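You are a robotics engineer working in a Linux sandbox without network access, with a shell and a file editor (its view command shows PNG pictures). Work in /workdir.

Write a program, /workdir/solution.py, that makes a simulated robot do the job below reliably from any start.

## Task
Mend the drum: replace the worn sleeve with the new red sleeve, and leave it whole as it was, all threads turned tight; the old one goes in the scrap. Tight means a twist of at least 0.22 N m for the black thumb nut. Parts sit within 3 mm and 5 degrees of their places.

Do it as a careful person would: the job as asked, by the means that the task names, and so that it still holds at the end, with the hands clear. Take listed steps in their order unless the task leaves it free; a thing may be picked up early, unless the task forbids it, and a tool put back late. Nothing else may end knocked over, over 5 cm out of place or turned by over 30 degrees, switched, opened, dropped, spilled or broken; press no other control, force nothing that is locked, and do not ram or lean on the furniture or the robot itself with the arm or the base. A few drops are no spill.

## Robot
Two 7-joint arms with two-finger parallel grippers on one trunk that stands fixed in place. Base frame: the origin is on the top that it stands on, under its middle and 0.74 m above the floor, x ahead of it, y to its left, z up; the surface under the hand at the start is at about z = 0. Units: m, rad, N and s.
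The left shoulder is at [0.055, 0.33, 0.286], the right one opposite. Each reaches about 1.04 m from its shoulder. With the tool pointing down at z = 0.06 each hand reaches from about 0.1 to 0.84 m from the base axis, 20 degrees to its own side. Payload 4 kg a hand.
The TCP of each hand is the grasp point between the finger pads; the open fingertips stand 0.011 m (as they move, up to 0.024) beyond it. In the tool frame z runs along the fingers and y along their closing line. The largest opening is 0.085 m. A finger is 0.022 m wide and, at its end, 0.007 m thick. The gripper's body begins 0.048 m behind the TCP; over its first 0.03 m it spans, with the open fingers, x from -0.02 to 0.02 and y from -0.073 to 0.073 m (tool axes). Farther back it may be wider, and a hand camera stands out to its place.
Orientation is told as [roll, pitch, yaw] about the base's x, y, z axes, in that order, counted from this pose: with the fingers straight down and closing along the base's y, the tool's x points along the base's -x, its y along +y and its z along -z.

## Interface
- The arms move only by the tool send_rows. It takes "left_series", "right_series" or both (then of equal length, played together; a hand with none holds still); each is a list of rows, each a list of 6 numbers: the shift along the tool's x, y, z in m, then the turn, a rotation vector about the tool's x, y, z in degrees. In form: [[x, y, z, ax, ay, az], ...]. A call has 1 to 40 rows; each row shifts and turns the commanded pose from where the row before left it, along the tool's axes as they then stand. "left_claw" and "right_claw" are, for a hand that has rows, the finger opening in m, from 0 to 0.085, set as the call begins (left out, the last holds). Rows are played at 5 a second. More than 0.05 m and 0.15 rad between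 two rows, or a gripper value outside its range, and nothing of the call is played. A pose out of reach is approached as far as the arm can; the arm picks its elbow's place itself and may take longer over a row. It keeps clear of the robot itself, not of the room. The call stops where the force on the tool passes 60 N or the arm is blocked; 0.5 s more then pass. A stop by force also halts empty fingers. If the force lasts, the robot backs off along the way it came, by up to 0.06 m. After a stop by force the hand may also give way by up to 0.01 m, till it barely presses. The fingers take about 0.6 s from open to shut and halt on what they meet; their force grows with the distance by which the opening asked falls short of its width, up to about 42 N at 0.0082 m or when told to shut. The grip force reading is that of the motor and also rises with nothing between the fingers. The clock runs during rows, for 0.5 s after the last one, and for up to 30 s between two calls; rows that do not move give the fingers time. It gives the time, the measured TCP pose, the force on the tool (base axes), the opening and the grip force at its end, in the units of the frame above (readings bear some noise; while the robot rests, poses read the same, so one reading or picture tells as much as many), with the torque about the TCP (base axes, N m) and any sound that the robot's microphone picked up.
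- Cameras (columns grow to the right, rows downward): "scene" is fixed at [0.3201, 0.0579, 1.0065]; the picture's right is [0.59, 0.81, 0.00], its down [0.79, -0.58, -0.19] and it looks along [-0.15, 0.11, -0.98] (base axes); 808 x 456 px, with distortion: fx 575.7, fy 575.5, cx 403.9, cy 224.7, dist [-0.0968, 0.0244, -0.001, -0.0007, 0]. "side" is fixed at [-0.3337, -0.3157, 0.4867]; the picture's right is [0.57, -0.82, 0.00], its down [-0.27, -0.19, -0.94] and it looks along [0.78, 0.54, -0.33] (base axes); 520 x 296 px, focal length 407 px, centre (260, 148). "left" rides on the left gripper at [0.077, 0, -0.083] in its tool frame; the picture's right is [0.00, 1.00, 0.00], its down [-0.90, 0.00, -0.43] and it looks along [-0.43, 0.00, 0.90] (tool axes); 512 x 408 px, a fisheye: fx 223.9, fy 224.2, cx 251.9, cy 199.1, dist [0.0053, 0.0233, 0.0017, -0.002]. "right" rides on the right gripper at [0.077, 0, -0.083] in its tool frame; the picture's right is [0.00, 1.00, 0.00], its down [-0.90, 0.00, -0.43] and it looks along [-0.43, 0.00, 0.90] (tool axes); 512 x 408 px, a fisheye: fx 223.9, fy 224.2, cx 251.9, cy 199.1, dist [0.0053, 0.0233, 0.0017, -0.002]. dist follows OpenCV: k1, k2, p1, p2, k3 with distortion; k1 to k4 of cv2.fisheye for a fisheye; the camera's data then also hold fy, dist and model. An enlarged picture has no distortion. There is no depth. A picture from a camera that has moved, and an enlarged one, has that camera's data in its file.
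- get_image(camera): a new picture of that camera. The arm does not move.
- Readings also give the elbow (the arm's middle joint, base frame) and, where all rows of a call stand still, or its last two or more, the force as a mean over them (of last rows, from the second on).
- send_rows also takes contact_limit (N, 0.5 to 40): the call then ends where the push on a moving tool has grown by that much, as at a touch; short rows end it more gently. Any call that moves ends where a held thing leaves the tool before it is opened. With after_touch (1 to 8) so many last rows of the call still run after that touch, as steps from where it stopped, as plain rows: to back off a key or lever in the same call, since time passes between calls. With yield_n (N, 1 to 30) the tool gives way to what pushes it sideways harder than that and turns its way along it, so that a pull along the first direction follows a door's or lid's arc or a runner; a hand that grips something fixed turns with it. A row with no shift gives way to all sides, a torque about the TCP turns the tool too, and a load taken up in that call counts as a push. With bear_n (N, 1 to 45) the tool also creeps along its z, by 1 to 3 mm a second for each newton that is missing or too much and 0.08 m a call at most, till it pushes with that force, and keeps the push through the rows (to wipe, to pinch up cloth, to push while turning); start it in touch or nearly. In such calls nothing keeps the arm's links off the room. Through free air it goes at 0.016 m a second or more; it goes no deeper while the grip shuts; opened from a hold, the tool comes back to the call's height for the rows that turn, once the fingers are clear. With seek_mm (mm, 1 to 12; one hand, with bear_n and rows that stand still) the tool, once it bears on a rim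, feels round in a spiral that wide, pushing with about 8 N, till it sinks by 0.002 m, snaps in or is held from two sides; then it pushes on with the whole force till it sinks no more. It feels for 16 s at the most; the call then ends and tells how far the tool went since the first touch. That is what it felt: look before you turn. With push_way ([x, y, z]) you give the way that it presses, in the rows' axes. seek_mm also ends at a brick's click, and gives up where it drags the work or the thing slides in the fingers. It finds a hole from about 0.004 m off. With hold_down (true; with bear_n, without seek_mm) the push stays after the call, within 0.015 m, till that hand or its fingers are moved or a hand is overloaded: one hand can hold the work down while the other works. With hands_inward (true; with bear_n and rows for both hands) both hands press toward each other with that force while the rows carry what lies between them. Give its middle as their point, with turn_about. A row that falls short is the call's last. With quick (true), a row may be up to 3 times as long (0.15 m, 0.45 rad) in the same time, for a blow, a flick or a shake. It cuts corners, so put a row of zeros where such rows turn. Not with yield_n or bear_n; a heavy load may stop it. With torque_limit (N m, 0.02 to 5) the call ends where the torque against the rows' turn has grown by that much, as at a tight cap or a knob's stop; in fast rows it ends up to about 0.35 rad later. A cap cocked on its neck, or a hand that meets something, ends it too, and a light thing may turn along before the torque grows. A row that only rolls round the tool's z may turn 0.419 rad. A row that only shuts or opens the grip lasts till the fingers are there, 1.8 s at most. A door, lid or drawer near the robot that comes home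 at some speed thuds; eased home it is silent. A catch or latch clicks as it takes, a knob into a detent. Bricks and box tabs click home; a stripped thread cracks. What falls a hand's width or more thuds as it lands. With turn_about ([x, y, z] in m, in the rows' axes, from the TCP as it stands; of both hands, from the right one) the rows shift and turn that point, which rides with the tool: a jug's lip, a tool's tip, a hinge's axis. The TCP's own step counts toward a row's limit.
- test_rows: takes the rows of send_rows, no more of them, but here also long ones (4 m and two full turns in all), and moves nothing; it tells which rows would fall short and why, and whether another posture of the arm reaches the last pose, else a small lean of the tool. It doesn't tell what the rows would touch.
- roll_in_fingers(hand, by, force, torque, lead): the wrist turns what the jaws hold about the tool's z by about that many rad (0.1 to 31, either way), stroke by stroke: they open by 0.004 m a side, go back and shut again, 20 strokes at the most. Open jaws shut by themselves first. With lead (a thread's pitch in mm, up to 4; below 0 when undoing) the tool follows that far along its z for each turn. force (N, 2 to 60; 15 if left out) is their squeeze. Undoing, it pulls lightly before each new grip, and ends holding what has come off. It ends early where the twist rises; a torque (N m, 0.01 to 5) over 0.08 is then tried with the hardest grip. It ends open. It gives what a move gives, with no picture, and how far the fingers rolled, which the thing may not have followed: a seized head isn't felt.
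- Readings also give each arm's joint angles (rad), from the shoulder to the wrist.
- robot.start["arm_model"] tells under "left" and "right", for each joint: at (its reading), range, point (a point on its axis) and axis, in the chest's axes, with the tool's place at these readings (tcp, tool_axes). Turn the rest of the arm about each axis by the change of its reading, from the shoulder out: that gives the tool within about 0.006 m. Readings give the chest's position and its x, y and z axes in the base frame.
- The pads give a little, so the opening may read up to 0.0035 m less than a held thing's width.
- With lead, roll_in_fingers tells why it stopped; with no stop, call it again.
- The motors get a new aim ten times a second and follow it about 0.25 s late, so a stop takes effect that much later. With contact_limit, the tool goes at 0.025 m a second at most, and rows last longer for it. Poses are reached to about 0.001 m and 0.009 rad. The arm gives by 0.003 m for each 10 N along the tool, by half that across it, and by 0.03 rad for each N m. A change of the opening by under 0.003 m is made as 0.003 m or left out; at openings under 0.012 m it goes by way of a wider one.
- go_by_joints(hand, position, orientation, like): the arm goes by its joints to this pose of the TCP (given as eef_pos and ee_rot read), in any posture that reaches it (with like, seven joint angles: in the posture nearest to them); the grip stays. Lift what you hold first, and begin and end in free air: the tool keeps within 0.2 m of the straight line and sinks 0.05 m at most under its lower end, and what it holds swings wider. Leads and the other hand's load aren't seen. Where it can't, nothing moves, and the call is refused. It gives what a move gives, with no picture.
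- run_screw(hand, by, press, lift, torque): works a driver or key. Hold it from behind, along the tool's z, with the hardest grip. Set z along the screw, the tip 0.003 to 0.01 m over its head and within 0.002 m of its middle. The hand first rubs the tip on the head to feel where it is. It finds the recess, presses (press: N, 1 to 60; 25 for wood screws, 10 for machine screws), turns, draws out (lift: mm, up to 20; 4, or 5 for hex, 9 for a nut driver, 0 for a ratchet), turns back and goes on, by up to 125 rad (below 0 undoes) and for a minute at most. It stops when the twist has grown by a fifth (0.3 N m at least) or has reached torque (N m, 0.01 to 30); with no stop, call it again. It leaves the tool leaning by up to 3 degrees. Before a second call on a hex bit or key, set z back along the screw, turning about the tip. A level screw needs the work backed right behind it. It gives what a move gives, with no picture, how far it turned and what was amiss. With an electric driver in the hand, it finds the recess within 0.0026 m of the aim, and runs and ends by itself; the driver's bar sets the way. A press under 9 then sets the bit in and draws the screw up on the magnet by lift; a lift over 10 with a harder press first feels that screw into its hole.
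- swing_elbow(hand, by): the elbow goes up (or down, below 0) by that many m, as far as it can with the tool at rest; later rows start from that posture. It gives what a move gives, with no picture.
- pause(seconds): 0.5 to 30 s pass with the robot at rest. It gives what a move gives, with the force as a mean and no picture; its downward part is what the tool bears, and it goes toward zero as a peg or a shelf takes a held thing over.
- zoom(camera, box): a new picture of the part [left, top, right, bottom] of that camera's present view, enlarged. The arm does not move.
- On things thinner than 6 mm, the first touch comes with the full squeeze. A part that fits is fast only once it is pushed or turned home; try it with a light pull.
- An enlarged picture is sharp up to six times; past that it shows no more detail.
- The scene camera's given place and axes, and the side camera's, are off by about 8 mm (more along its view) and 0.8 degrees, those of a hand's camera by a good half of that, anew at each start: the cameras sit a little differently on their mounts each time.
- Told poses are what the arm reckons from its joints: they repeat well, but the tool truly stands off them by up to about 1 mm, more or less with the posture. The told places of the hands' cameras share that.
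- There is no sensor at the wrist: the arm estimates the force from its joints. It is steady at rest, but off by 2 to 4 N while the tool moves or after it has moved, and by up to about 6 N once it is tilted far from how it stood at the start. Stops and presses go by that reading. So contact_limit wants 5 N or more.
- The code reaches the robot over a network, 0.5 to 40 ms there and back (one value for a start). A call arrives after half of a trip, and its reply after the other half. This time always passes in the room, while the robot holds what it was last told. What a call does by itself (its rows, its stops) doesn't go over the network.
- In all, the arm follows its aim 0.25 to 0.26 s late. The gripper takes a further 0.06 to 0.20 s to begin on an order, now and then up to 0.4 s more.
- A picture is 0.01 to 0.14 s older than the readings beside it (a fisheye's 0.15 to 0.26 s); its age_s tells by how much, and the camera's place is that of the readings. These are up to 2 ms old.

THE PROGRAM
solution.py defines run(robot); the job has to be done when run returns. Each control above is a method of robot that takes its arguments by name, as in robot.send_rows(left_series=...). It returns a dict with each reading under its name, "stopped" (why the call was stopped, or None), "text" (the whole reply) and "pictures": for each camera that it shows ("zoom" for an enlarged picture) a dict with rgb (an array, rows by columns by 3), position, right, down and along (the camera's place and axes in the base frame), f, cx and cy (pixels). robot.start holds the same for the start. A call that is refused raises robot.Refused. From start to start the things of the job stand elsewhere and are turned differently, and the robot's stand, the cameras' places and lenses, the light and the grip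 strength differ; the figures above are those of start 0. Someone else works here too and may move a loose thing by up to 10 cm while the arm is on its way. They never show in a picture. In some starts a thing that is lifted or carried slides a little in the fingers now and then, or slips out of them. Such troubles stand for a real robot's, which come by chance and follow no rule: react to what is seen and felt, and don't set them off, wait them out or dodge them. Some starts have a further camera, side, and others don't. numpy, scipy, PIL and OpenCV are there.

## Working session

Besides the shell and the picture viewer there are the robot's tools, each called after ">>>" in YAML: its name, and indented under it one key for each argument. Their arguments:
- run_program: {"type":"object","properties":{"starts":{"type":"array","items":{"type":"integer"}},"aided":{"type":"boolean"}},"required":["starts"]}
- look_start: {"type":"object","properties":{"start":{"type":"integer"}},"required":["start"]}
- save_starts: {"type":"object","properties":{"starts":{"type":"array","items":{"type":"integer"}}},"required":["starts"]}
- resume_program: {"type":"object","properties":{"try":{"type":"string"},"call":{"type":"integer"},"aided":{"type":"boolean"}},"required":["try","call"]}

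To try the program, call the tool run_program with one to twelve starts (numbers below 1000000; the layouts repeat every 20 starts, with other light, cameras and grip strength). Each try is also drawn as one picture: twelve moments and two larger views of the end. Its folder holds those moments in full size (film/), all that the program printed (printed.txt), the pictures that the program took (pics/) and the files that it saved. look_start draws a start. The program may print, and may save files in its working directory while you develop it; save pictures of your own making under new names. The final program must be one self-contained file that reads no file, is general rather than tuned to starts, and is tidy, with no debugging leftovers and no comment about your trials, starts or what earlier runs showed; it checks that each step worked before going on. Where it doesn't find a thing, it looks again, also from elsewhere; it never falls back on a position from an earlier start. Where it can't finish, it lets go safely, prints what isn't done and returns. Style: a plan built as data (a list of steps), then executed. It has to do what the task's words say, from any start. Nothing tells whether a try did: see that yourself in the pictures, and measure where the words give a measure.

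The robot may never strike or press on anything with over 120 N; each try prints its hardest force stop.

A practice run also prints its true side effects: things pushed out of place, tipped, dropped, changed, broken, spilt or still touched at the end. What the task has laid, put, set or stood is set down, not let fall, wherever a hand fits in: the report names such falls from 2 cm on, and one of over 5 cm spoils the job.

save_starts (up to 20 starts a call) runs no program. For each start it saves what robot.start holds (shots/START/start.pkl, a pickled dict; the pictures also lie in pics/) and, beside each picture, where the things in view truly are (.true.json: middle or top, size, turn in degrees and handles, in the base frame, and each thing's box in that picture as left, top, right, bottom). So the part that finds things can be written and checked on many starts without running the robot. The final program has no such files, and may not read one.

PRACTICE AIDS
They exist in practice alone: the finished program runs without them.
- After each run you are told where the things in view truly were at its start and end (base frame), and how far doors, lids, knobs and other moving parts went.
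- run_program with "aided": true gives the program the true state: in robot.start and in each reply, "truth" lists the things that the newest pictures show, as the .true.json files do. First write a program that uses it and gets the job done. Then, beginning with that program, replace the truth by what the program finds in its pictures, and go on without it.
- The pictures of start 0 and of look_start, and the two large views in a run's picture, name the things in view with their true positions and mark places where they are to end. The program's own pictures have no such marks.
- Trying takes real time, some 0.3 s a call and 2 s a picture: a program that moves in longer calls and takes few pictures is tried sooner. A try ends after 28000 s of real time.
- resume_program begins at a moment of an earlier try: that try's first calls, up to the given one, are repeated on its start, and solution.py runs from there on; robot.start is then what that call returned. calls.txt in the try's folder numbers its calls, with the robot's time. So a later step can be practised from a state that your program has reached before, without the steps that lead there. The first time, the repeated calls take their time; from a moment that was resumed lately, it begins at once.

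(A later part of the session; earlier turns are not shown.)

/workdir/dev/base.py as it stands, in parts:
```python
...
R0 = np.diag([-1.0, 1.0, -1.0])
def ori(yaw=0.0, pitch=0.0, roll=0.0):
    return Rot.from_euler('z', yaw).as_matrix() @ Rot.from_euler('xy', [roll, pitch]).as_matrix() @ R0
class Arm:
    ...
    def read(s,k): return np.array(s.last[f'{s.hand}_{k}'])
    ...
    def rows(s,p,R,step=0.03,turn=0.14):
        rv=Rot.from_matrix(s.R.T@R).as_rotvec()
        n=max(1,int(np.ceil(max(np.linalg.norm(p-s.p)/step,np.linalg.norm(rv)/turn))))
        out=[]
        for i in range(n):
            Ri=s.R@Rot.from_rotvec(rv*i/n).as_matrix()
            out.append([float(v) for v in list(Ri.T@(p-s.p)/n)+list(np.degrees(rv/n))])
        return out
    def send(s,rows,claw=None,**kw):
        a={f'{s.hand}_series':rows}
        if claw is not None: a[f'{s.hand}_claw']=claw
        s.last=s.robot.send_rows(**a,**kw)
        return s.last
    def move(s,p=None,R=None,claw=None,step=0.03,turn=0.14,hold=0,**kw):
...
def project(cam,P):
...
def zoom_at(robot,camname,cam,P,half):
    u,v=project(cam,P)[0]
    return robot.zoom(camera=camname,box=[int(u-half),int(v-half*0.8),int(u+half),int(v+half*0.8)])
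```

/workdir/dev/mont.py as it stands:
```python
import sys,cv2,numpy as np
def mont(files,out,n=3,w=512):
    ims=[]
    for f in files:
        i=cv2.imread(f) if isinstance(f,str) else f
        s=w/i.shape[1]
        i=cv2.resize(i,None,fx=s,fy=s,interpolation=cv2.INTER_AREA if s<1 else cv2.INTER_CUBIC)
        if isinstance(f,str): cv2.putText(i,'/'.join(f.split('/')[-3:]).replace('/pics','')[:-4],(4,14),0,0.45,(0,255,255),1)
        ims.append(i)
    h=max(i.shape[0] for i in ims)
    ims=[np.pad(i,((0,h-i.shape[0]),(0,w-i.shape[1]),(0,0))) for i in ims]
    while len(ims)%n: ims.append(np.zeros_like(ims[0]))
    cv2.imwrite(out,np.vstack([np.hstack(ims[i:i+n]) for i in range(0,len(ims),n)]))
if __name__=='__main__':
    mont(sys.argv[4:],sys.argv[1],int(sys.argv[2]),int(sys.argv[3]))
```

```bash
cd /workdir; tail -4 runs/004_start1/calls.txt; R=runs/005_start1; head -24 $R/printed.txt | cut -c1-260; sed -n 60,85p $R/calls.txt | tr '\n' ';'
```

```text
63 280.4 s send_rows
64 280.4 s zoom
65 280.4 s get_image
66 280.5 s zoom
left t 283.6 pos [0.3368 0.3192 0.5422] rot [ 0.    -0.002  0.   ] F [ 0.5 -0.5 -0.9] T [-0.22  0.14  0.2 ] w 0.0851 gf 0.1 q [-1.986 -0.051 -1.866  1.072 -0.056  2.053 -3.046] stopped None
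right hand would fall short: row 5, 6, 7 (row 5: the arm would meet the other arm; short by 0.021 m and 0.0 rad; no clear posture reaches the last pose from here; it does with the tool turned by [0.262, 0.0, 0.0] rad about the base axes)
over tray t 284.8 pos [0.3463 0.1996 0.2093] rot [-0.003  0.006 -0.002] F [-1.6 -1.   1.4] T [ 0.1  -0.38 -0.04] w 0.0412 gf 0.1 q [ 0.785  0.885 -0.728  0.981  0.541  1.447  1.765] stopped stopped in row 4 (right hand): the held thing left the tool; the comma
 t 286.4 pos [0.3639 0.2735 0.0943] rot [-0.005  0.006  0.   ] F [-1.4 -0.7  1.1] T [-0.01 -0.21  0.02] w 0.0412 gf 0.2 q [ 0.92   1.164 -0.654  0.712  0.6    1.398  1.806] stopped None
down t 289.5 pos [0.3638 0.2734 0.0698] rot [-0.002  0.004 -0.002] F [ 0.5 -0.5  2.5] T [-0.03 -0.08  0.  ] w 0.0412 gf 0.0 q [ 0.915  1.185 -0.646  0.749  0.607  1.344  1.792] stopped None
    worn sleeve [0.33, 0.136, 0.134] 38 -78.0 [0.087, 0.18]
red t 298.3 pos [ 0.3066 -0.016   0.0572] rot [-0.002  0.003  0.   ] F [-0.3  0.1 -0.1] T [-0.16 -0.12 -0.02] w 0.0416 gf 8.1 q [ 0.45   0.71  -0.658  1.977  0.675  0.688  1.604] stopped None
    red sleeve [0.306, -0.016, 0.038] 0 -146.0 [0.0, 0.075]
    rubber core [0.325, 0.109, 0.062] 0 -90.0 [0.024, 0.1]
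    red sleeve [0.325, 0.111, 0.179] 0 -146.0 [0.141, 0.216]
pre t 302.7 pos [0.3246 0.1098 0.1651] rot [-0.002  0.004  0.   ] F [ 0.1 -0.5  0.5] T [ 0.04 -0.03  0.03] w 0.0416 gf 8.7 q [ 0.597  0.747 -0.77   1.459  0.538  1.161  1.689] stopped None
slid t 304.2 pos [0.325  0.1097 0.1559] rot [-0.002  0.004  0.   ] F [ 0.5 -1.2  2.2] T [0.08 0.06 0.13] w 0.0416 gf 8.9 q [ 0.599  0.756 -0.764  1.471  0.546  1.14   1.682] stopped stopped in row 5 (right hand): the force on the tool changed by as much as was
    rubber core [0.325, 0.109, 0.062] 0 -90.0 [0.024, 0.1]
    red sleeve [0.325, 0.11, 0.137] 0 -146.0 [0.099, 0.174]
    rubber core [0.325, 0.109, 0.062] 0 -90.0 [0.024, 0.1]
    red sleeve [0.325, 0.11, 0.137] 0 -146.0 [0.099, 0.174]
washer t 312.0 pos [0.1994 0.0289 0.0251] rot [-0.002  0.004  0.   ] F [-1.5 -1.2  1.7] T [ 0.14 -0.21  0.06] w 0.0428 gf 23.5 q [ 0.791  0.749 -0.583  2.044  0.754  0.574  1.23 ] stopped None
    clamp washer [0.326, 0.111, 0.152] 8 -90.0 [0.142, 0.162]
washer on t 319.6 pos [0.3249 0.1103 0.1247] rot [-0.004  0.005  0.   ] F [-1.8 -1.3  1.5] T [ 0.06 -0.24  0.14] w 0.0428 gf 24.1 q [ 0.606  0.799 -0.75   1.508  0.586  1.073  1.651] stopped stopped in row 14 (right hand): the force on the tool changed by as m
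    clamp washer [0.326, 0.11, 0.107] 0 -90.0 [0.1, 0.114]
    clamp washer [0.326, 0.11, 0.107] 0 -90.0 [0.1, 0.114]
nut t 327.4 pos [0.199  0.1308 0.0278] rot [-0.004  0.005  0.   ] F [-0.8 -0.8  2.1] T [-0.01 -0.18 -0.07] w 0.034 gf 39.4 q [ 0.885  0.885 -0.635  1.705  0.695  0.794  1.288] stopped None
    black thumb nut [0.326, 0.11, 0.163] 0 -89.0 [0.152, 0.175]
nut on t 333.9 pos [0.324  0.11   0.1498] rot [-0.004  0.004  0.   ] F [-1.3 -0.8  2.2] T [-0.01 -0.18  0.16] w 0.034 gf 40.0 q [ 0.599  0.766 -0.766  1.478  0.559  1.127  1.672] stopped stopped in row 8 (right hand): the force on the tool changed by as much a
60 275.7 s zoom;61 277.8 s send_rows;62 277.8 s zoom;63 280.4 s send_rows;64 280.4 s zoom;65 280.4 s get_image;66 280.5 s zoom;67 280.5 s get_image;68 283.6 s send_rows;69 283.6 s test_rows;70 284.8 s send_rows;71 286.4 s send_rows;72 289.5 s send_rows;73 290.8 s send_rows;74 292.4 s send_rows;75 292.4 s get_image;76 292.4 s zoom;77 295.0 s send_rows;78 296.8 s send_rows;79 298.3 s send_rows;80 298.3 s get_image;81 298.4 s zoom;82 299.9 s send_rows;83 301.5 s send_rows;84 301.5 s get_image;85 301.5 s zoom;
```

View /workdir/runs/005_start1/film.png

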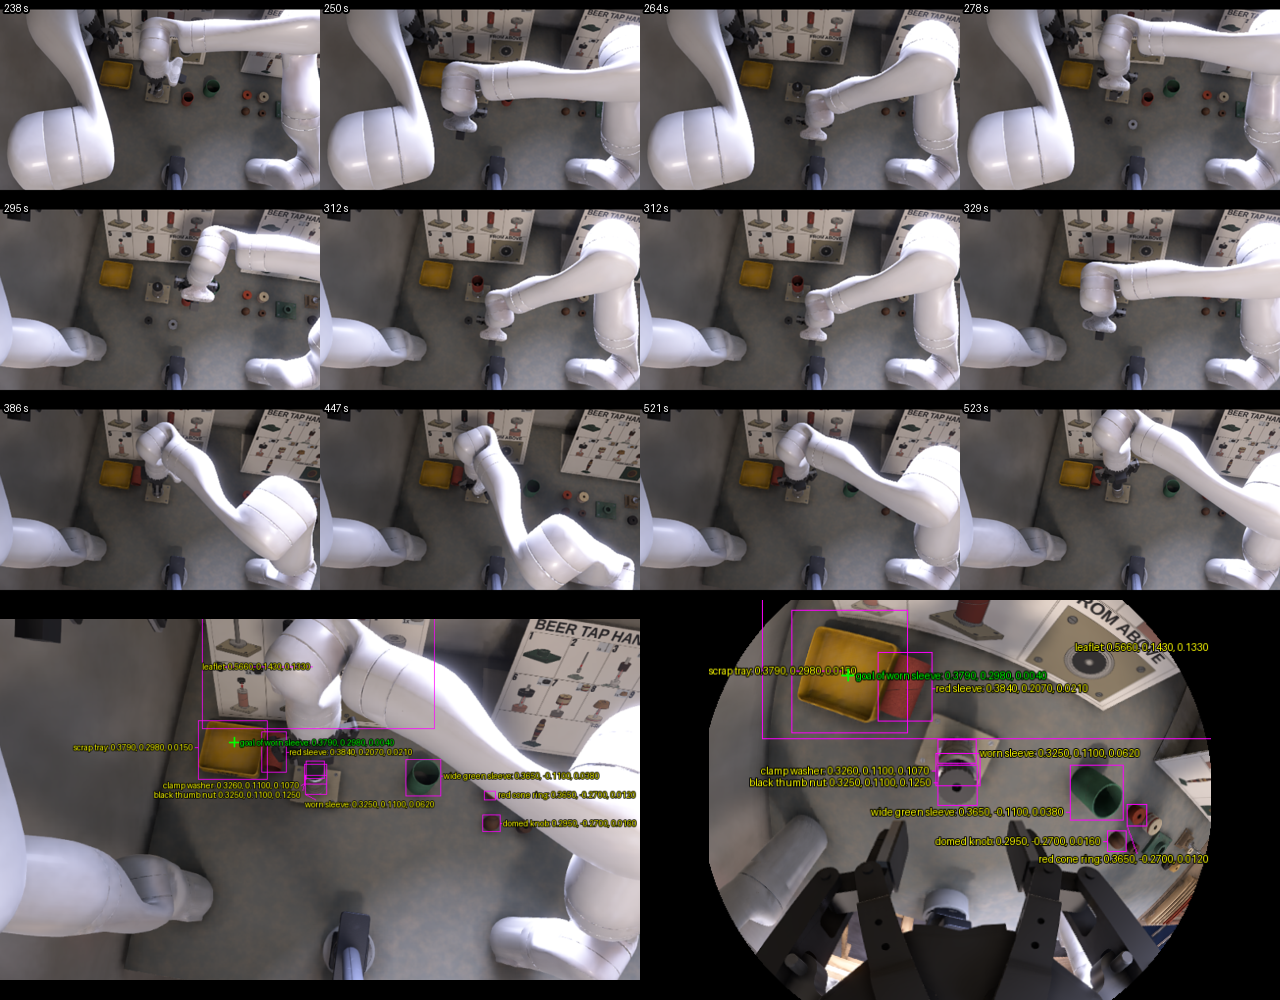

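```bash
cd /workdir; cat > dev/e5.py <<'EOF'
def truth(r): return {t['name']:t for t in r['truth']}
def run(robot):
    A=Arm(robot,'right'); L=Arm(robot,'left')
    d=np.array([0.325,0.11,0])
    up=lambda z,b=d: np.array([b[0],b[1],z])
    cs=robot.get_image(camera='side')['pictures']['side']
    def tr(r,*names):
        for k,v in truth(r).items():
            if any(n in k for n in names): print('   ',k,v.get('centre'),v.get('tilt'),v.get('yaw'),v.get('foot_top_z'))
    def txt(r): print([l for l in r['text'].split('\n') if not l.startswith(('left','chest','right_joint','right_elbow'))])
    tr(zoom_at(robot,'side',cs,up(0.14),35),'worn')
    t=np.array([0.379,0.298,0]); t2=t+[-0.015,-0.025,0]
    r=L.move([0.33,0.33,0.62]); print(r['text'])
    tr(zoom_at(robot,'side',cs,up(0.14),35),'worn')
    for k in range(1,5):
        txt(A.move(up(0.21,d+(t2-d)*k*0.07)))
        tr(zoom_at(robot,'side',cs,up(0.14),35),'worn')
    txt(A.move(up(0.21,t2)))
    txt(A.send([[0]*6]*2))
    txt(A.send([[0,0,0.02,0,0,0]]*2))
    tr(robot.get_image(camera='right'),'worn')
EOF
cat dev/base.py dev/e5.py > solution.py
```

```text
(no output)
```

>>> resume_program:
  try: "004_start1"
  call: 66
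  aided: true

```text
start 1: the program ran to its end; ended at 290 s after 16 calls; force stops 0; side effects: none; picture: runs/006_start1/film.png
truly, at the start (base frame, m): red sleeve middle [0.306, -0.016, 0.038], turned -146.0 degrees; clamp washer middle [0.325, 0.11, 0.107], turned -90.0 degrees; black thumb nut middle [0.325, 0.11, 0.125], turned -90.0 degrees; worn sleeve middle [0.325, 0.11, 0.062], turned -90.0 degrees; scrap top [0.379, 0.298, 0.004], turned -91.0 degrees; scrap tray middle [0.379, 0.298, 0.015], turned -91.0 degrees; wide green sleeve middle [0.365, -0.11, 0.038], turned 90.0 degrees; leaflet middle [0.566, 0.143, 0.133], turned -87.0 degrees
truly, at the end (base frame, m): rubber core middle [0.325, 0.109, 0.062], turned -90.0 degrees; red sleeve middle [0.306, -0.016, 0.038], turned -146.0 degrees; clamp washer middle [0.2, 0.029, 0.007], turned -90.0 degrees; black thumb nut middle [0.2, 0.131, 0.012], turned -89.0 degrees; worn sleeve middle [0.332, 0.127, 0.127], turned -87.0 degrees; scrap top [0.379, 0.298, 0.004], turned -91.0 degrees; scrap tray middle [0.379, 0.298, 0.015], turned -91.0 degrees; leaflet middle [0.566, 0.143, 0.133], turned -87.0 degrees; wide green sleeve middle [0.365, -0.11, 0.038], turned 90.0 degrees
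e: [0.04, -0.07, -0.09]', 'right_grip_width: 0.0428', 'right_grasp_force: 4.2', "right joints allow a turn about the tool's z of: [5.934, -1.745]"]
    worn sleeve [0.329, 0.122, 0.161] 0 -90.0 [0.123, 0.198]
['time: 285.2', 'right_eef_pos: [0.331, 0.1324, 0.2104]', 'right_ee_rot: [-0.003, 0.002, -0.002]', 'right_force: [-1.1, -1.4, 1.5]', 'right_ft_torque: [-0.17, -0.37, -0.04]', 'right_grip_width: 0.0432', 'right_grasp_force: 6.3', "right joints allow a turn about the tool's z of: [5.76, -1.571]"]
    worn sleeve [0.33, 0.129, 0.16] 7 -88.0 [0.119, 0.2]
['time: 286.2', 'right_eef_pos: [0.3333, 0.1445, 0.2097]', 'right_ee_rot: [0.0, 0.002, -0.002]', 'right_force: [-0.4, -0.7, 0.3]', 'right_ft_torque: [0.0, -0.16, 0.03]', 'right_grip_width: 0.0412', 'right_grasp_force: 0.2', "right joints allow a turn about the tool's z of: [5.76, -1.571]", 'stopped in row 1 (right hand): the held thing left the tool; the commanded pose is now the measured one']
    worn sleeve [0.332, 0.127, 0.127] 27 -87.0 [0.081, 0.173]
['time: 287.0', 'right_eef_pos: [0.3357, 0.1553, 0.21]', 'right_ee_rot: [0.0, 0.004, -0.002]', 'right_force: [-1.1, -1.0, 1.0]', 'right_ft_torque: [0.1, -0.36, 0.04]', 'right_grip_width: 0.0412', 'right_grasp_force: 0.0', "right joints allow a turn about the tool's z of: [5.76, -1.571]"]
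    worn sleeve [0.332, 0.127, 0.127] 27 -87.0 [0.081, 0.173]
['time: 288.4', 'right_eef_pos: [0.3524, 0.2247, 0.2094]', 'right_ee_rot: [-0.001, 0.004, -0.002]', 'right_force: [-0.5, -0.6, 1.1]', 'right_ft_torque: [0.12, -0.22, -0.1]', 'right_grip_width: 0.0412', 'right_grasp_force: 0.0', 'right hand out of reach, approached as far as the arm can: row 4 (row 4: the arm would meet the other arm; short by 0.024 m and 0.0 rad)', "right joints allow a turn about the tool's z of: [0.524, -1.396]"]
['time: 289.3', 'right_eef_pos: [0.3526, 0.2243, 0.2098]', 'right_ee_rot: [0.0, 0.002, -0.002]', 'right_force: [-0.5, -0.6, 1.1]', 'right_mean force: [-0.49, -0.58, 1.08]', 'right_ft_torque: [0.12, -0.23, -0.1]', 'right_grip_width: 0.0412', 'right_grasp_force: 0.1', "right joints allow a turn about the tool's z of: [0.524, -1.396]"]
['time: 290.2', 'right_eef_pos: [0.3523, 0.2245, 0.1701]', 'right_ee_rot: [0.0, 0.002, -0.002]', 'right_force: [-1.1, 0.0, 2.1]', 'right_ft_torque: [-0.04, -0.23, -0.04]', 'right_grip_width: 0.0412', 'right_grasp_force: 0.1', "right joints allow a turn about the tool's z of: [5.411, -1.396]"]
    worn sleeve [0.332, 0.127, 0.127] 27 -87.0 [0.081, 0.173]
```

```bash
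cd /workdir; R=$(ls -d runs/* | tail -1); cat $R/printed.txt | grep -v '^right_\|^chest'; python3 dev/mont.py /tmp/a.png 3 450 $(ls $R/pics/*zoom.png | tail -6)
```

```text
    worn sleeve [0.325, 0.109, 0.161] 0 -90.0 [0.123, 0.199]
time: 283.6
left_eef_pos: [0.3365, 0.319, 0.5417]
left_ee_rot: [0.0, -0.002, 0.0]
left_force: [1.2, -0.3, -1.4]
left_ft_torque: [-0.18, 0.22, 0.21]
left_grip_width: 0.0851
left_grasp_force: 0.1
left_joint angles: [-1.965, -0.049, -1.848, 1.075, -0.054, 2.051, -3.049]
left_elbow: [0.0582, 0.2998, 0.7061]
left hand out of reach, approached as far as the arm can: row 8 (row 8: joint 6, 7 at its end (1 is at the shoulder); short by 0.024 m and 0.0 rad)
left joints allow a turn about the tool's z of: [6.109, 0.0]
    worn sleeve [0.325, 0.109, 0.161] 0 -90.0 [0.123, 0.199]
['time: 284.4', 'right_eef_pos: [0.3284, 0.122, 0.2093]', 'right_ee_rot: [-0.001, 0.004, -0.002]', 'right_force: [-0.2, -0.4, 1.1]', 'right_ft_torque: [0.04, -0.07, -0.09]', 'right_grip_width: 0.0428', 'right_grasp_force: 4.2', "right joints allow a turn about the tool's z of: [5.934, -1.745]"]
    worn sleeve [0.329, 0.122, 0.161] 0 -90.0 [0.123, 0.198]
['time: 285.2', 'right_eef_pos: [0.331, 0.1324, 0.2104]', 'right_ee_rot: [-0.003, 0.002, -0.002]', 'right_force: [-1.1, -1.4, 1.5]', 'right_ft_torque: [-0.17, -0.37, -0.04]', 'right_grip_width: 0.0432', 'right_grasp_force: 6.3', "right joints allow a turn about the tool's z of: [5.76, -1.571]"]
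    worn sleeve [0.33, 0.129, 0.16] 7 -88.0 [0.119, 0.2]
['time: 286.2', 'right_eef_pos: [0.3333, 0.1445, 0.2097]', 'right_ee_rot: [0.0, 0.002, -0.002]', 'right_force: [-0.4, -0.7, 0.3]', 'right_ft_torque: [0.0, -0.16, 0.03]', 'right_grip_width: 0.0412', 'right_grasp_force: 0.2', "right joints allow a turn about the tool's z of: [5.76, -1.571]", 'stopped in row 1 (right hand): the held thing left the tool; the commanded pose is now the measured one']
    worn sleeve [0.332, 0.127, 0.127] 27 -87.0 [0.081, 0.173]
['time: 287.0', 'right_eef_pos: [0.3357, 0.1553, 0.21]', 'right_ee_rot: [0.0, 0.004, -0.002]', 'right_force: [-1.1, -1.0, 1.0]', 'right_ft_torque: [0.1, -0.36, 0.04]', 'right_grip_width: 0.0412', 'right_grasp_force: 0.0', "right joints allow a turn about the tool's z of: [5.76, -1.571]"]
    worn sleeve [0.332, 0.127, 0.127] 27 -87.0 [0.081, 0.173]
['time: 288.4', 'right_eef_pos: [0.3524, 0.2247, 0.2094]', 'right_ee_rot: [-0.001, 0.004, -0.002]', 'right_force: [-0.5, -0.6, 1.1]', 'right_ft_torque: [0.12, -0.22, -0.1]', 'right_grip_width: 0.0412', 'right_grasp_force: 0.0', 'right hand out of reach, approached as far as the arm can: row 4 (row 4: the arm would meet the other arm; short by 0.024 m and 0.0 rad)', "right joints allow a turn about the tool's z of: [0.524, -1.396]"]
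['time: 289.3', 'right_eef_pos: [0.3526, 0.2243, 0.2098]', 'right_ee_rot: [0.0, 0.002, -0.002]', 'right_force: [-0.5, -0.6, 1.1]', 'right_mean force: [-0.49, -0.58, 1.08]', 'right_ft_torque: [0.12, -0.23, -0.1]', 'right_grip_width: 0.0412', 'right_grasp_force: 0.1', "right joints allow a turn about the tool's z of: [0.524, -1.396]"]
['time: 290.2', 'right_eef_pos: [0.3523, 0.2245, 0.1701]', 'right_ee_rot: [0.0, 0.002, -0.002]', 'right_force: [-1.1, 0.0, 2.1]', 'right_ft_torque: [-0.04, -0.23, -0.04]', 'right_grip_width: 0.0412', 'right_grasp_force: 0.1', "right joints allow a turn about the tool's z of: [5.411, -1.396]"]
    worn sleeve [0.332, 0.127, 0.127] 27 -87.0 [0.081, 0.173]
```

View /tmp/a.png

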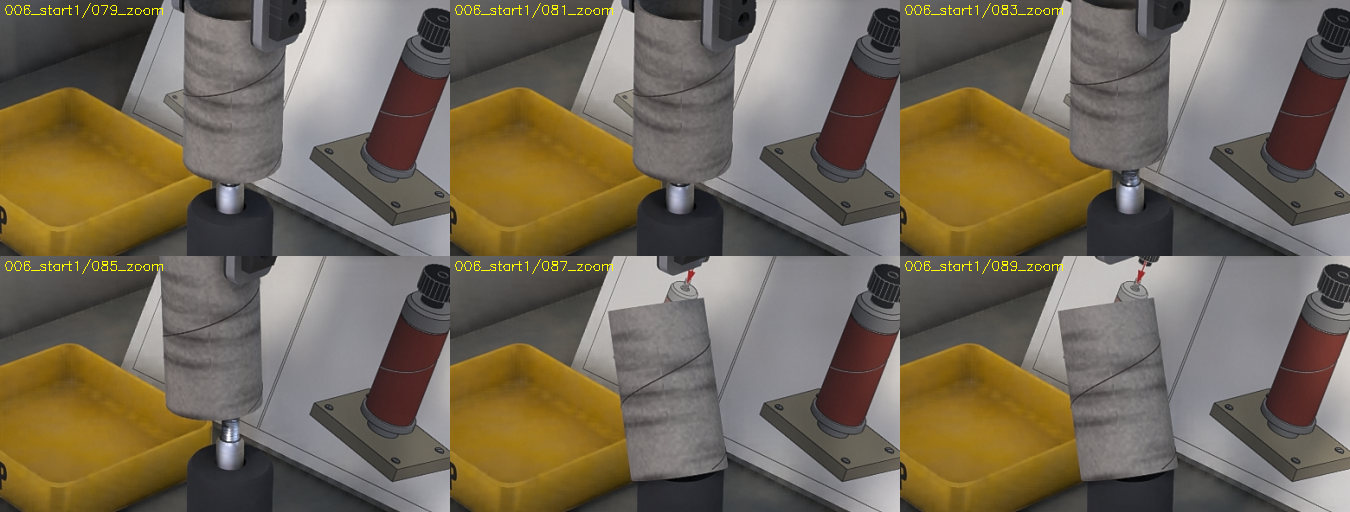

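```bash
cd /workdir; cat > dev/e6.py <<'EOF'
def run(robot):
    A=Arm(robot,'right'); L=Arm(robot,'left')
    def txt(r,h): print([l for l in r['text'].split('\n') if not l.startswith(('left_' if h=='right' else 'right_','chest'))])
    cs=robot.get_image(camera='side')['pictures']['side']
    txt(A.move([0.3,-0.03,0.24],ori(-1.0),hold=2),'right')
    zoom_at(robot,'side',cs,A.p+[0,0,0.12],90)
    txt(A.move([0.3,-0.03,0.24],ori(0.6),hold=2),'right')
    zoom_at(robot,'side',cs,A.p+[0,0,0.12],90)
    for tgt in ([0.325,0.11,0.17],[0.325,0.11,0.20],[0.3,0.08,0.17]):
        A.move(tgt,ori(0),hold=2)
        for k in range(4):
            p=A.read('eef_pos'); R=Rot.from_euler('xyz',A.read('ee_rot')).as_matrix()@R0
            e=np.array(tgt)-p; rv=Rot.from_matrix(ori(0)@R.T).as_rotvec()
            print(k,(e*1000).round(1),(rv*1000).round(0),A.read('force'))
            A.move(A.p+e,Rot.from_rotvec(rv).as_matrix()@A.R,hold=1)
    A.move([0.25,-0.1,0.3],ori(0))
    robot.get_image(camera='scene')
    txt(L.move([0.3,0.2,0.5],ori(0)),'left')
    txt(L.move([0.35,0.12,0.72],ori(-0.5,-1.0)),'left')
    txt(L.move([0.28,0.12,0.98],ori(-0.5,-2.0)),'left')
    robot.get_image(camera='scene');robot.get_image(camera='side');robot.get_image(camera='left')
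    for t in ([0.36,0.28,0.2],[0.2,0.26,0.2],[0.26,0.32,0.15],[0.12,0.1,0.1]):
        print(robot.test_rows(right_series=A.rows(np.array(t),ori(0.8)))['text'])
EOF
cat dev/base.py dev/e6.py > solution.py
```

```text
(no output)
```

>>> run_program:
  starts: [0,13]

```text
start 0: the program ran to its end; ended at 31 s after 32 calls; force stops 0; side effects: none; picture: runs/007_start0/film.png
truly, at the start (base frame, m): red sleeve middle [0.267, -0.014, 0.038], turned -16.0 degrees; clamp washer middle [0.325, 0.16, 0.107], turned -90.0 degrees; black thumb nut middle [0.325, 0.16, 0.125], turned -90.0 degrees; worn sleeve middle [0.325, 0.16, 0.062], turned -90.0 degrees; scrap top [0.276, 0.341, 0.004], turned -98.0 degrees; leaflet middle [0.558, 0.075, 0.133], turned -94.0 degrees; wide green sleeve middle [0.365, -0.06, 0.038], turned 90.0 degrees; scrap tray middle [0.276, 0.341, 0.015], turned -98.0 degrees; red cone ring middle [0.365, -0.22, 0.012], turned -90.0 degrees; domed knob middle [0.295, -0.22, 0.016], turned 90.0 degrees
truly, at the end (base frame, m): red sleeve middle [0.267, -0.014, 0.038], turned -16.0 degrees; clamp washer middle [0.325, 0.16, 0.107], turned -90.0 degrees; black thumb nut middle [0.325, 0.16, 0.125], turned -90.0 degrees; worn sleeve middle [0.325, 0.16, 0.062], turned -90.0 degrees; scrap top [0.276, 0.341, 0.004], turned -98.0 degrees; wide green sleeve middle [0.365, -0.06, 0.038], turned 90.0 degrees; domed knob middle [0.295, -0.22, 0.016], turned 90.0 degrees; red cone ring middle [0.365, -0.22, 0.012], turned -90.0 degrees; brown foot ring middle [0.295, -0.29, 0.011], turned -90.0 degrees; label barrel middle [0.365, -0.29, 0.015], turned -90.0 degrees; leaflet middle [0.558, 0.075, 0.133], turned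 -94.0 degrees
2', 'right_grasp_force: 0.0', 'right_joint angles: [0.984, 0.248, 0.115, 1.799, -0.031, 1.093, 1.283]', 'right_elbow: [0.1219, -0.247, 0.694]', "right joints allow a turn about the tool's z of: [5.585, -1.92]"]
['time: 6.0', 'right_eef_pos: [0.3003, -0.0302, 0.2401]', 'right_ee_rot: [0.002, 0.0, 0.599]', 'right_force: [0.9, -0.2, 0.8]', 'right_mean force: [1.11, -0.14, 0.88]', 'right_ft_torque: [-0.19, 0.1, 0.08]', 'right_grip_width: 0.0852', 'right_grasp_force: 0.1', 'right_joint angles: [0.771, 0.258, -0.148, 1.791, 0.04, 1.096, 2.806]', 'right_elbow: [0.14, -0.2599, 0.693]', "right joints allow a turn about the tool's z of: [6.283, -0.349]"]
0 [ 0.1 -0.5  0.8] [-2.  0.  0.] [0.5 0.  0.8]
1 [-0.2  1.3 -0.5] [-2.  0.  0.] [1.3 0.2 0.9]
2 [-0.1 -0.2 -0.3] [-2.  0.  0.] [1.3 0.8 1.1]
3 [ 0.2 -0.4  0.9] [5. 2. 0.] [ 1.4 -0.1 -0.5]
0 [ 0.3 -0.3  0.4] [0. 3. 0.] [2.  0.2 1.6]
1 [-0.7  0.6  0.6] [0. 3. 0.] [ 2.2 -0.2  1.1]
2 [ 0.  -0.3 -0.6] [ 2. -9. -0.] [ 2.6 -0.1  0.9]
3 [0.3 0.3 0. ] [0. 3. 0.] [ 1.2  0.3 -0.1]
0 [0.2 0.4 0.6] [0. 3. 0.] [0.8 0.5 0.6]
1 [-0.2 -0.1  0.2] [0. 3. 0.] [ 1.   0.7 -0.1]
2 [-0.3  0.1 -1. ] [ 2. -9. -0.] [ 1.3 -0.2  0.5]
3 [ 0.5 -0.5  0.8] [0. 3. 0.] [1.7 0.9 0.5]
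['time: 25.9', 'left_eef_pos: [0.3, 0.1991, 0.5002]', 'left_ee_rot: [0.005, 0.002, 0.004]', 'left_force: [-2.0, 0.2, -0.5]', 'left_ft_torque: [-0.14, -0.28, -0.01]', 'left_grip_width: 0.0852', 'left_grasp_force: 0.1', 'left_joint angles: [-1.417, -0.429, -1.07, 1.265, -0.419, 2.053, -2.96]', 'left_elbow: [0.0239, 0.1531, 0.6661]', "left joints allow a turn about the tool's z of: [6.283, 0.0]"]
['time: 28.1', 'left_eef_pos: [0.3492, 0.1199, 0.7208]', 'left_ee_rot: [0.005, -1.0, -0.501]', 'left_force: [-0.6, 1.9, -2.6]', 'left_ft_torque: [-0.27, -0.3, -0.16]', 'left_grip_width: 0.0852', 'left_grasp_force: 0.2', 'left_joint angles: [-0.827, -0.499, -0.36, 1.183, -0.913, 1.588, -2.634]', 'left_elbow: [-0.0821, 0.184, 0.654]', "left joints allow a turn about the tool's z of: [6.283, -0.524]"]
['time: 31.2', 'left_eef_pos: [0.2793, 0.119, 0.9803]', 'left_ee_rot: [-3.138, -1.143, 2.637]', 'left_force: [-3.7, 2.6, -1.9]', 'left_ft_torque: [0.04, 0.26, -0.19]', 'left_grip_width: 0.0852', 'left_grasp_force: 0.0', 'left_joint angles: [-0.679, -0.684, -0.133, 1.374, -1.539, 0.869, -2.372]', 'left_elbow: [-0.1512, 0.1668, 0.6121]', "left joints allow a turn about the tool's z of: [5.411, -0.698]"]
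every row is in reach
every row is in reach
every row is in reach
every row is in reach

start 13: the program crashed; ended at 3 s after 3 calls; force stops 0; side effects: none; picture: runs/007_start13/film.png
truly, at the start (base frame, m): red sleeve middle [0.054, -0.112, 0.038], turned -42.0 degrees; clamp washer middle [0.202, -0.046, 0.107], turned -135.0 degrees; black thumb nut middle [0.202, -0.046, 0.125], turned -135.0 degrees; worn sleeve middle [0.202, -0.046, 0.062], turned -135.0 degrees; scrap top [0.251, 0.153, 0.004], turned -160.0 degrees; leaflet middle [0.36, -0.134, 0.133], turned -143.0 degrees; scrap tray middle [0.251, 0.153, 0.015], turned -160.0 degrees
truly, at the end (base frame, m): red sleeve middle [0.054, -0.112, 0.038], turned -42.0 degrees; clamp washer middle [0.202, -0.046, 0.107], turned -135.0 degrees; black thumb nut middle [0.202, -0.046, 0.125], turned -135.0 degrees; worn sleeve middle [0.202, -0.046, 0.062], turned -135.0 degrees; scrap top [0.251, 0.153, 0.004], turned -160.0 degrees; leaflet middle [0.36, -0.134, 0.133], turned -143.0 degrees; scrap tray middle [0.251, 0.153, 0.015], turned -160.0 degrees; wide green sleeve middle [0.074, -0.23, 0.038], turned 45.0 degrees
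['time: 2.5', 'right_eef_pos: [0.2997, -0.0293, 0.2395]', 'right_ee_rot: [-0.001, -0.004, -1.002]', 'right_force: [0.1, -1.3, -0.1]', 'right_mean force: [0.0, -0.88, 0.02]', 'right_ft_torque: [0.17, -0.09, 0.03]', 'right_grip_width: 0.0851', 'right_grasp_force: 0.0', 'right_joint angles: [0.737, 0.264, -0.202, 1.787, 0.063, 1.1, 1.18]', 'right_elbow: [0.144, -0.2612, 0.6917]', "right joints allow a turn about the tool's z of: [4.538, -2.967]"]
Traceback (most recent call last):
  File "solution.py", line 60, in run
    zoom_at(robot,'side',cs,A.p+[0,0,0.12],90)
    ~~~~~~~^^^^^^^^^^^^^^^^^^^^^^^^^^^^^^^^^^^
  File "solution.py", line 54, in zoom_at
    return robot.zoom(camera=camname,box=[int(u-half),int(v-half*0.8),int(u+half),int(v+half*0.8)])
           ~~~~~~~~~~^^^^^^^^^^^^^^^^^^^^^^^^^^^^^^^^^^^^^^^^^^^^^^^^^^^^^^^^^^^^^^^^^^^^^^^^^^^^^^
Refused: -11 is not a number from 0 to 296
```

```bash
cd /workdir; for R in $(ls -d runs/* | tail -2); do cat $R/printed.txt; done;  python3 dev/mont.py /tmp/a.png 3 560 $(for R in $(ls -d runs/* | tail -2); do ls $R/pics/*.png | tail -6; done)
```

```text
['time: 2.6', 'right_eef_pos: [0.3001, -0.0301, 0.24]', 'right_ee_rot: [0.002, 0.0, -1.002]', 'right_force: [1.0, -0.1, 0.3]', 'right_mean force: [1.3, -0.13, -0.01]', 'right_ft_torque: [0.12, 0.16, -0.01]', 'right_grip_width: 0.0852', 'right_grasp_force: 0.0', 'right_joint angles: [0.984, 0.248, 0.115, 1.799, -0.031, 1.093, 1.283]', 'right_elbow: [0.1219, -0.247, 0.694]', "right joints allow a turn about the tool's z of: [5.585, -1.92]"]
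['time: 6.0', 'right_eef_pos: [0.3003, -0.0302, 0.2401]', 'right_ee_rot: [0.002, 0.0, 0.599]', 'right_force: [0.9, -0.2, 0.8]', 'right_mean force: [1.11, -0.14, 0.88]', 'right_ft_torque: [-0.19, 0.1, 0.08]', 'right_grip_width: 0.0852', 'right_grasp_force: 0.1', 'right_joint angles: [0.771, 0.258, -0.148, 1.791, 0.04, 1.096, 2.806]', 'right_elbow: [0.14, -0.2599, 0.693]', "right joints allow a turn about the tool's z of: [6.283, -0.349]"]
0 [ 0.1 -0.5  0.8] [-2.  0.  0.] [0.5 0.  0.8]
1 [-0.2  1.3 -0.5] [-2.  0.  0.] [1.3 0.2 0.9]
2 [-0.1 -0.2 -0.3] [-2.  0.  0.] [1.3 0.8 1.1]
3 [ 0.2 -0.4  0.9] [5. 2. 0.] [ 1.4 -0.1 -0.5]
0 [ 0.3 -0.3  0.4] [0. 3. 0.] [2.  0.2 1.6]
1 [-0.7  0.6  0.6] [0. 3. 0.] [ 2.2 -0.2  1.1]
2 [ 0.  -0.3 -0.6] [ 2. -9. -0.] [ 2.6 -0.1  0.9]
3 [0.3 0.3 0. ] [0. 3. 0.] [ 1.2  0.3 -0.1]
0 [0.2 0.4 0.6] [0. 3. 0.] [0.8 0.5 0.6]
1 [-0.2 -0.1  0.2] [0. 3. 0.] [ 1.   0.7 -0.1]
2 [-0.3  0.1 -1. ] [ 2. -9. -0.] [ 1.3 -0.2  0.5]
3 [ 0.5 -0.5  0.8] [0. 3. 0.] [1.7 0.9 0.5]
['time: 25.9', 'left_eef_pos: [0.3, 0.1991, 0.5002]', 'left_ee_rot: [0.005, 0.002, 0.004]', 'left_force: [-2.0, 0.2, -0.5]', 'left_ft_torque: [-0.14, -0.28, -0.01]', 'left_grip_width: 0.0852', 'left_grasp_force: 0.1', 'left_joint angles: [-1.417, -0.429, -1.07, 1.265, -0.419, 2.053, -2.96]', 'left_elbow: [0.0239, 0.1531, 0.6661]', "left joints allow a turn about the tool's z of: [6.283, 0.0]"]
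['time: 28.1', 'left_eef_pos: [0.3492, 0.1199, 0.7208]', 'left_ee_rot: [0.005, -1.0, -0.501]', 'left_force: [-0.6, 1.9, -2.6]', 'left_ft_torque: [-0.27, -0.3, -0.16]', 'left_grip_width: 0.0852', 'left_grasp_force: 0.2', 'left_joint angles: [-0.827, -0.499, -0.36, 1.183, -0.913, 1.588, -2.634]', 'left_elbow: [-0.0821, 0.184, 0.654]', "left joints allow a turn about the tool's z of: [6.283, -0.524]"]
['time: 31.2', 'left_eef_pos: [0.2793, 0.119, 0.9803]', 'left_ee_rot: [-3.138, -1.143, 2.637]', 'left_force: [-3.7, 2.6, -1.9]', 'left_ft_torque: [0.04, 0.26, -0.19]', 'left_grip_width: 0.0852', 'left_grasp_force: 0.0', 'left_joint angles: [-0.679, -0.684, -0.133, 1.374, -1.539, 0.869, -2.372]', 'left_elbow: [-0.1512, 0.1668, 0.6121]', "left joints allow a turn about the tool's z of: [5.411, -0.698]"]
every row is in reach
every row is in reach
every row is in reach
every row is in reach
['time: 2.5', 'right_eef_pos: [0.2997, -0.0293, 0.2395]', 'right_ee_rot: [-0.001, -0.004, -1.002]', 'right_force: [0.1, -1.3, -0.1]', 'right_mean force: [0.0, -0.88, 0.02]', 'right_ft_torque: [0.17, -0.09, 0.03]', 'right_grip_width: 0.0851', 'right_grasp_force: 0.0', 'right_joint angles: [0.737, 0.264, -0.202, 1.787, 0.063, 1.1, 1.18]', 'right_elbow: [0.144, -0.2612, 0.6917]', "right joints allow a turn about the tool's z of: [4.538, -2.967]"]
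Traceback (most recent call last):
  File "solution.py", line 60, in run
    zoom_at(robot,'side',cs,A.p+[0,0,0.12],90)
    ~~~~~~~^^^^^^^^^^^^^^^^^^^^^^^^^^^^^^^^^^^
  File "solution.py", line 54, in zoom_at
    return robot.zoom(camera=camname,box=[int(u-half),int(v-half*0.8),int(u+half),int(v+half*0.8)])
           ~~~~~~~~~~^^^^^^^^^^^^^^^^^^^^^^^^^^^^^^^^^^^^^^^^^^^^^^^^^^^^^^^^^^^^^^^^^^^^^^^^^^^^^^
Refused: -11 is not a number from 0 to 296
```

View /tmp/a.png

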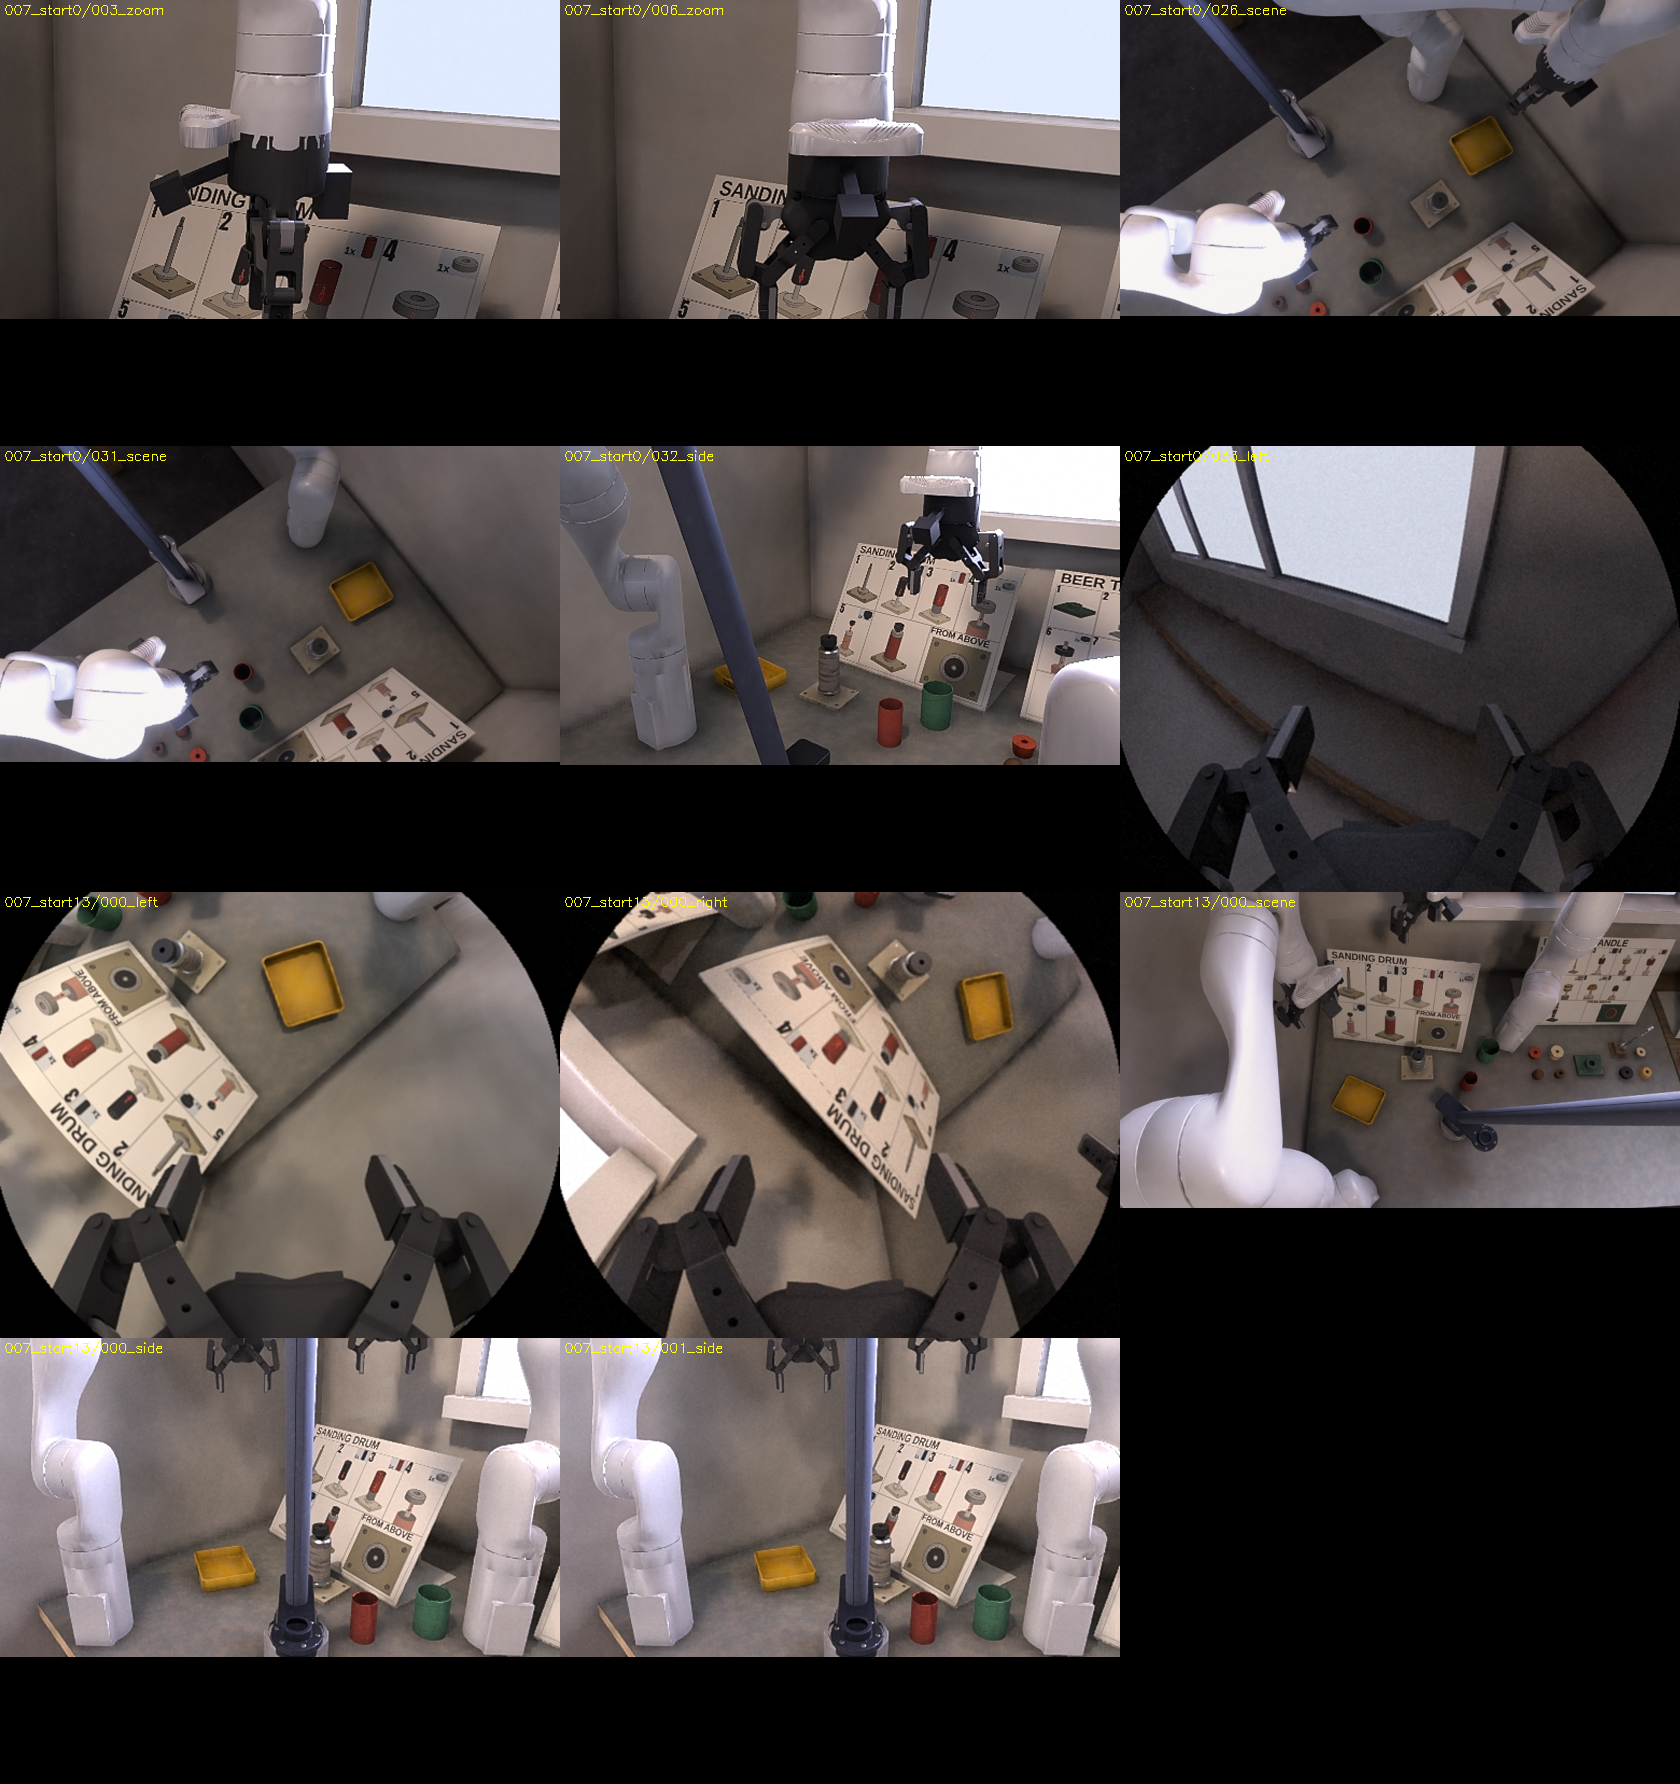

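```bash
cd /workdir; cat > dev/c1.py <<'EOF'
import json
def run(robot):
    log=[]; out=open('log.txt','w')
    T={t['name']:t for t in robot.start['truth']}
    A=Arm(robot,'right'); L=Arm(robot,'left')
    def chk(r,tag):
        bad=[l for l in r['text'].split('\n') if 'reach' in l or 'stopped' in l]
        if bad: print(tag,bad)
        print(tag,r['left_elbow'],r['right_elbow'],r['right_joint angles'],file=out)
    def rec(r,tag):
        log.append(dict(tag=tag,pos=r['right_eef_pos'],rot=r['right_ee_rot'],w=r['right_grip_width'],truth=r['truth']))
        for t in r['truth']: T[t['name']]=t
    def wide(tag):
        r=robot.get_image(camera='right'); rec(r,tag); return r['pictures']['right']
    base=robot.start['pictures']['right']
    Rt=Rot.from_euler('xyz',robot.start['right_ee_rot']).as_matrix()@R0
    mount={k:Rt.T@base[k] for k in ('right','down','along')}; mount['position']=Rt.T@(base['position']-robot.start['right_eef_pos'])
    def zoom(P,rad,tag):
        R=Rot.from_euler('xyz',A.read('ee_rot')).as_matrix()@R0
        cam=dict(base); cam.update({k:R@v for k,v in mount.items()}); cam['position']=cam['position']+A.read('eef_pos')
        u,v=project(cam,P)[0]; h=224*rad/np.linalg.norm(cam['position']-P)
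        rec(robot.zoom(camera='right',box=[max(0,int(u-h)),max(0,int(v-h)),min(512,int(u+h)),min(408,int(v+h))]),tag)
    chk(A.move([0.26,-0.12,0.34],ori(0),hold=2),'A')
    chk(L.move([0.29,0.17,0.48],ori(0)),'L1')
    chk(L.move([0.33,0.12,0.72],ori(-0.5,-1.0)),'L2')
    chk(L.move([0.28,0.12,0.98],ori(-0.5,-2.0)),'L3')
    wide('survey')
    chk(A.move([0.34,0.03,0.36],ori(0),hold=2),'B'); wide('survey')
    chk(A.move([0.22,0.20,0.34],ori(0.3),hold=2),'C'); wide('survey')
    d=np.array(T['black thumb nut']['centre']); d[2]=0.137
    for yaw,off in ((0,(0,0,0.11)),(0,(0,0.05,0.06)),(0,(0,-0.05,0.06)),(0,(0,0,0.03)),(-1.3,(0,0,0.03)),(-2.6,(0,0,0.03)),(-2.6,(0,0,0.11))):
        chk(A.move(d+off,ori(yaw),hold=2),'cal'); zoom(d,0.036,'cal')
    A.move(d+[0,0,0.11],ori(-1.3)); chk(A.move(d+[0,0,0.11],ori(0)),'back')
    s=np.array(T['red sleeve']['centre'])
    chk(A.move(s*[1,1,0]+[0,0,0.24],ori(0),hold=2),'red'); zoom(s,0.075,'red')
    json.dump(log,open('log.json','w'))
EOF
cat dev/base.py dev/c1.py > solution.py
```

```text
(no output)
```

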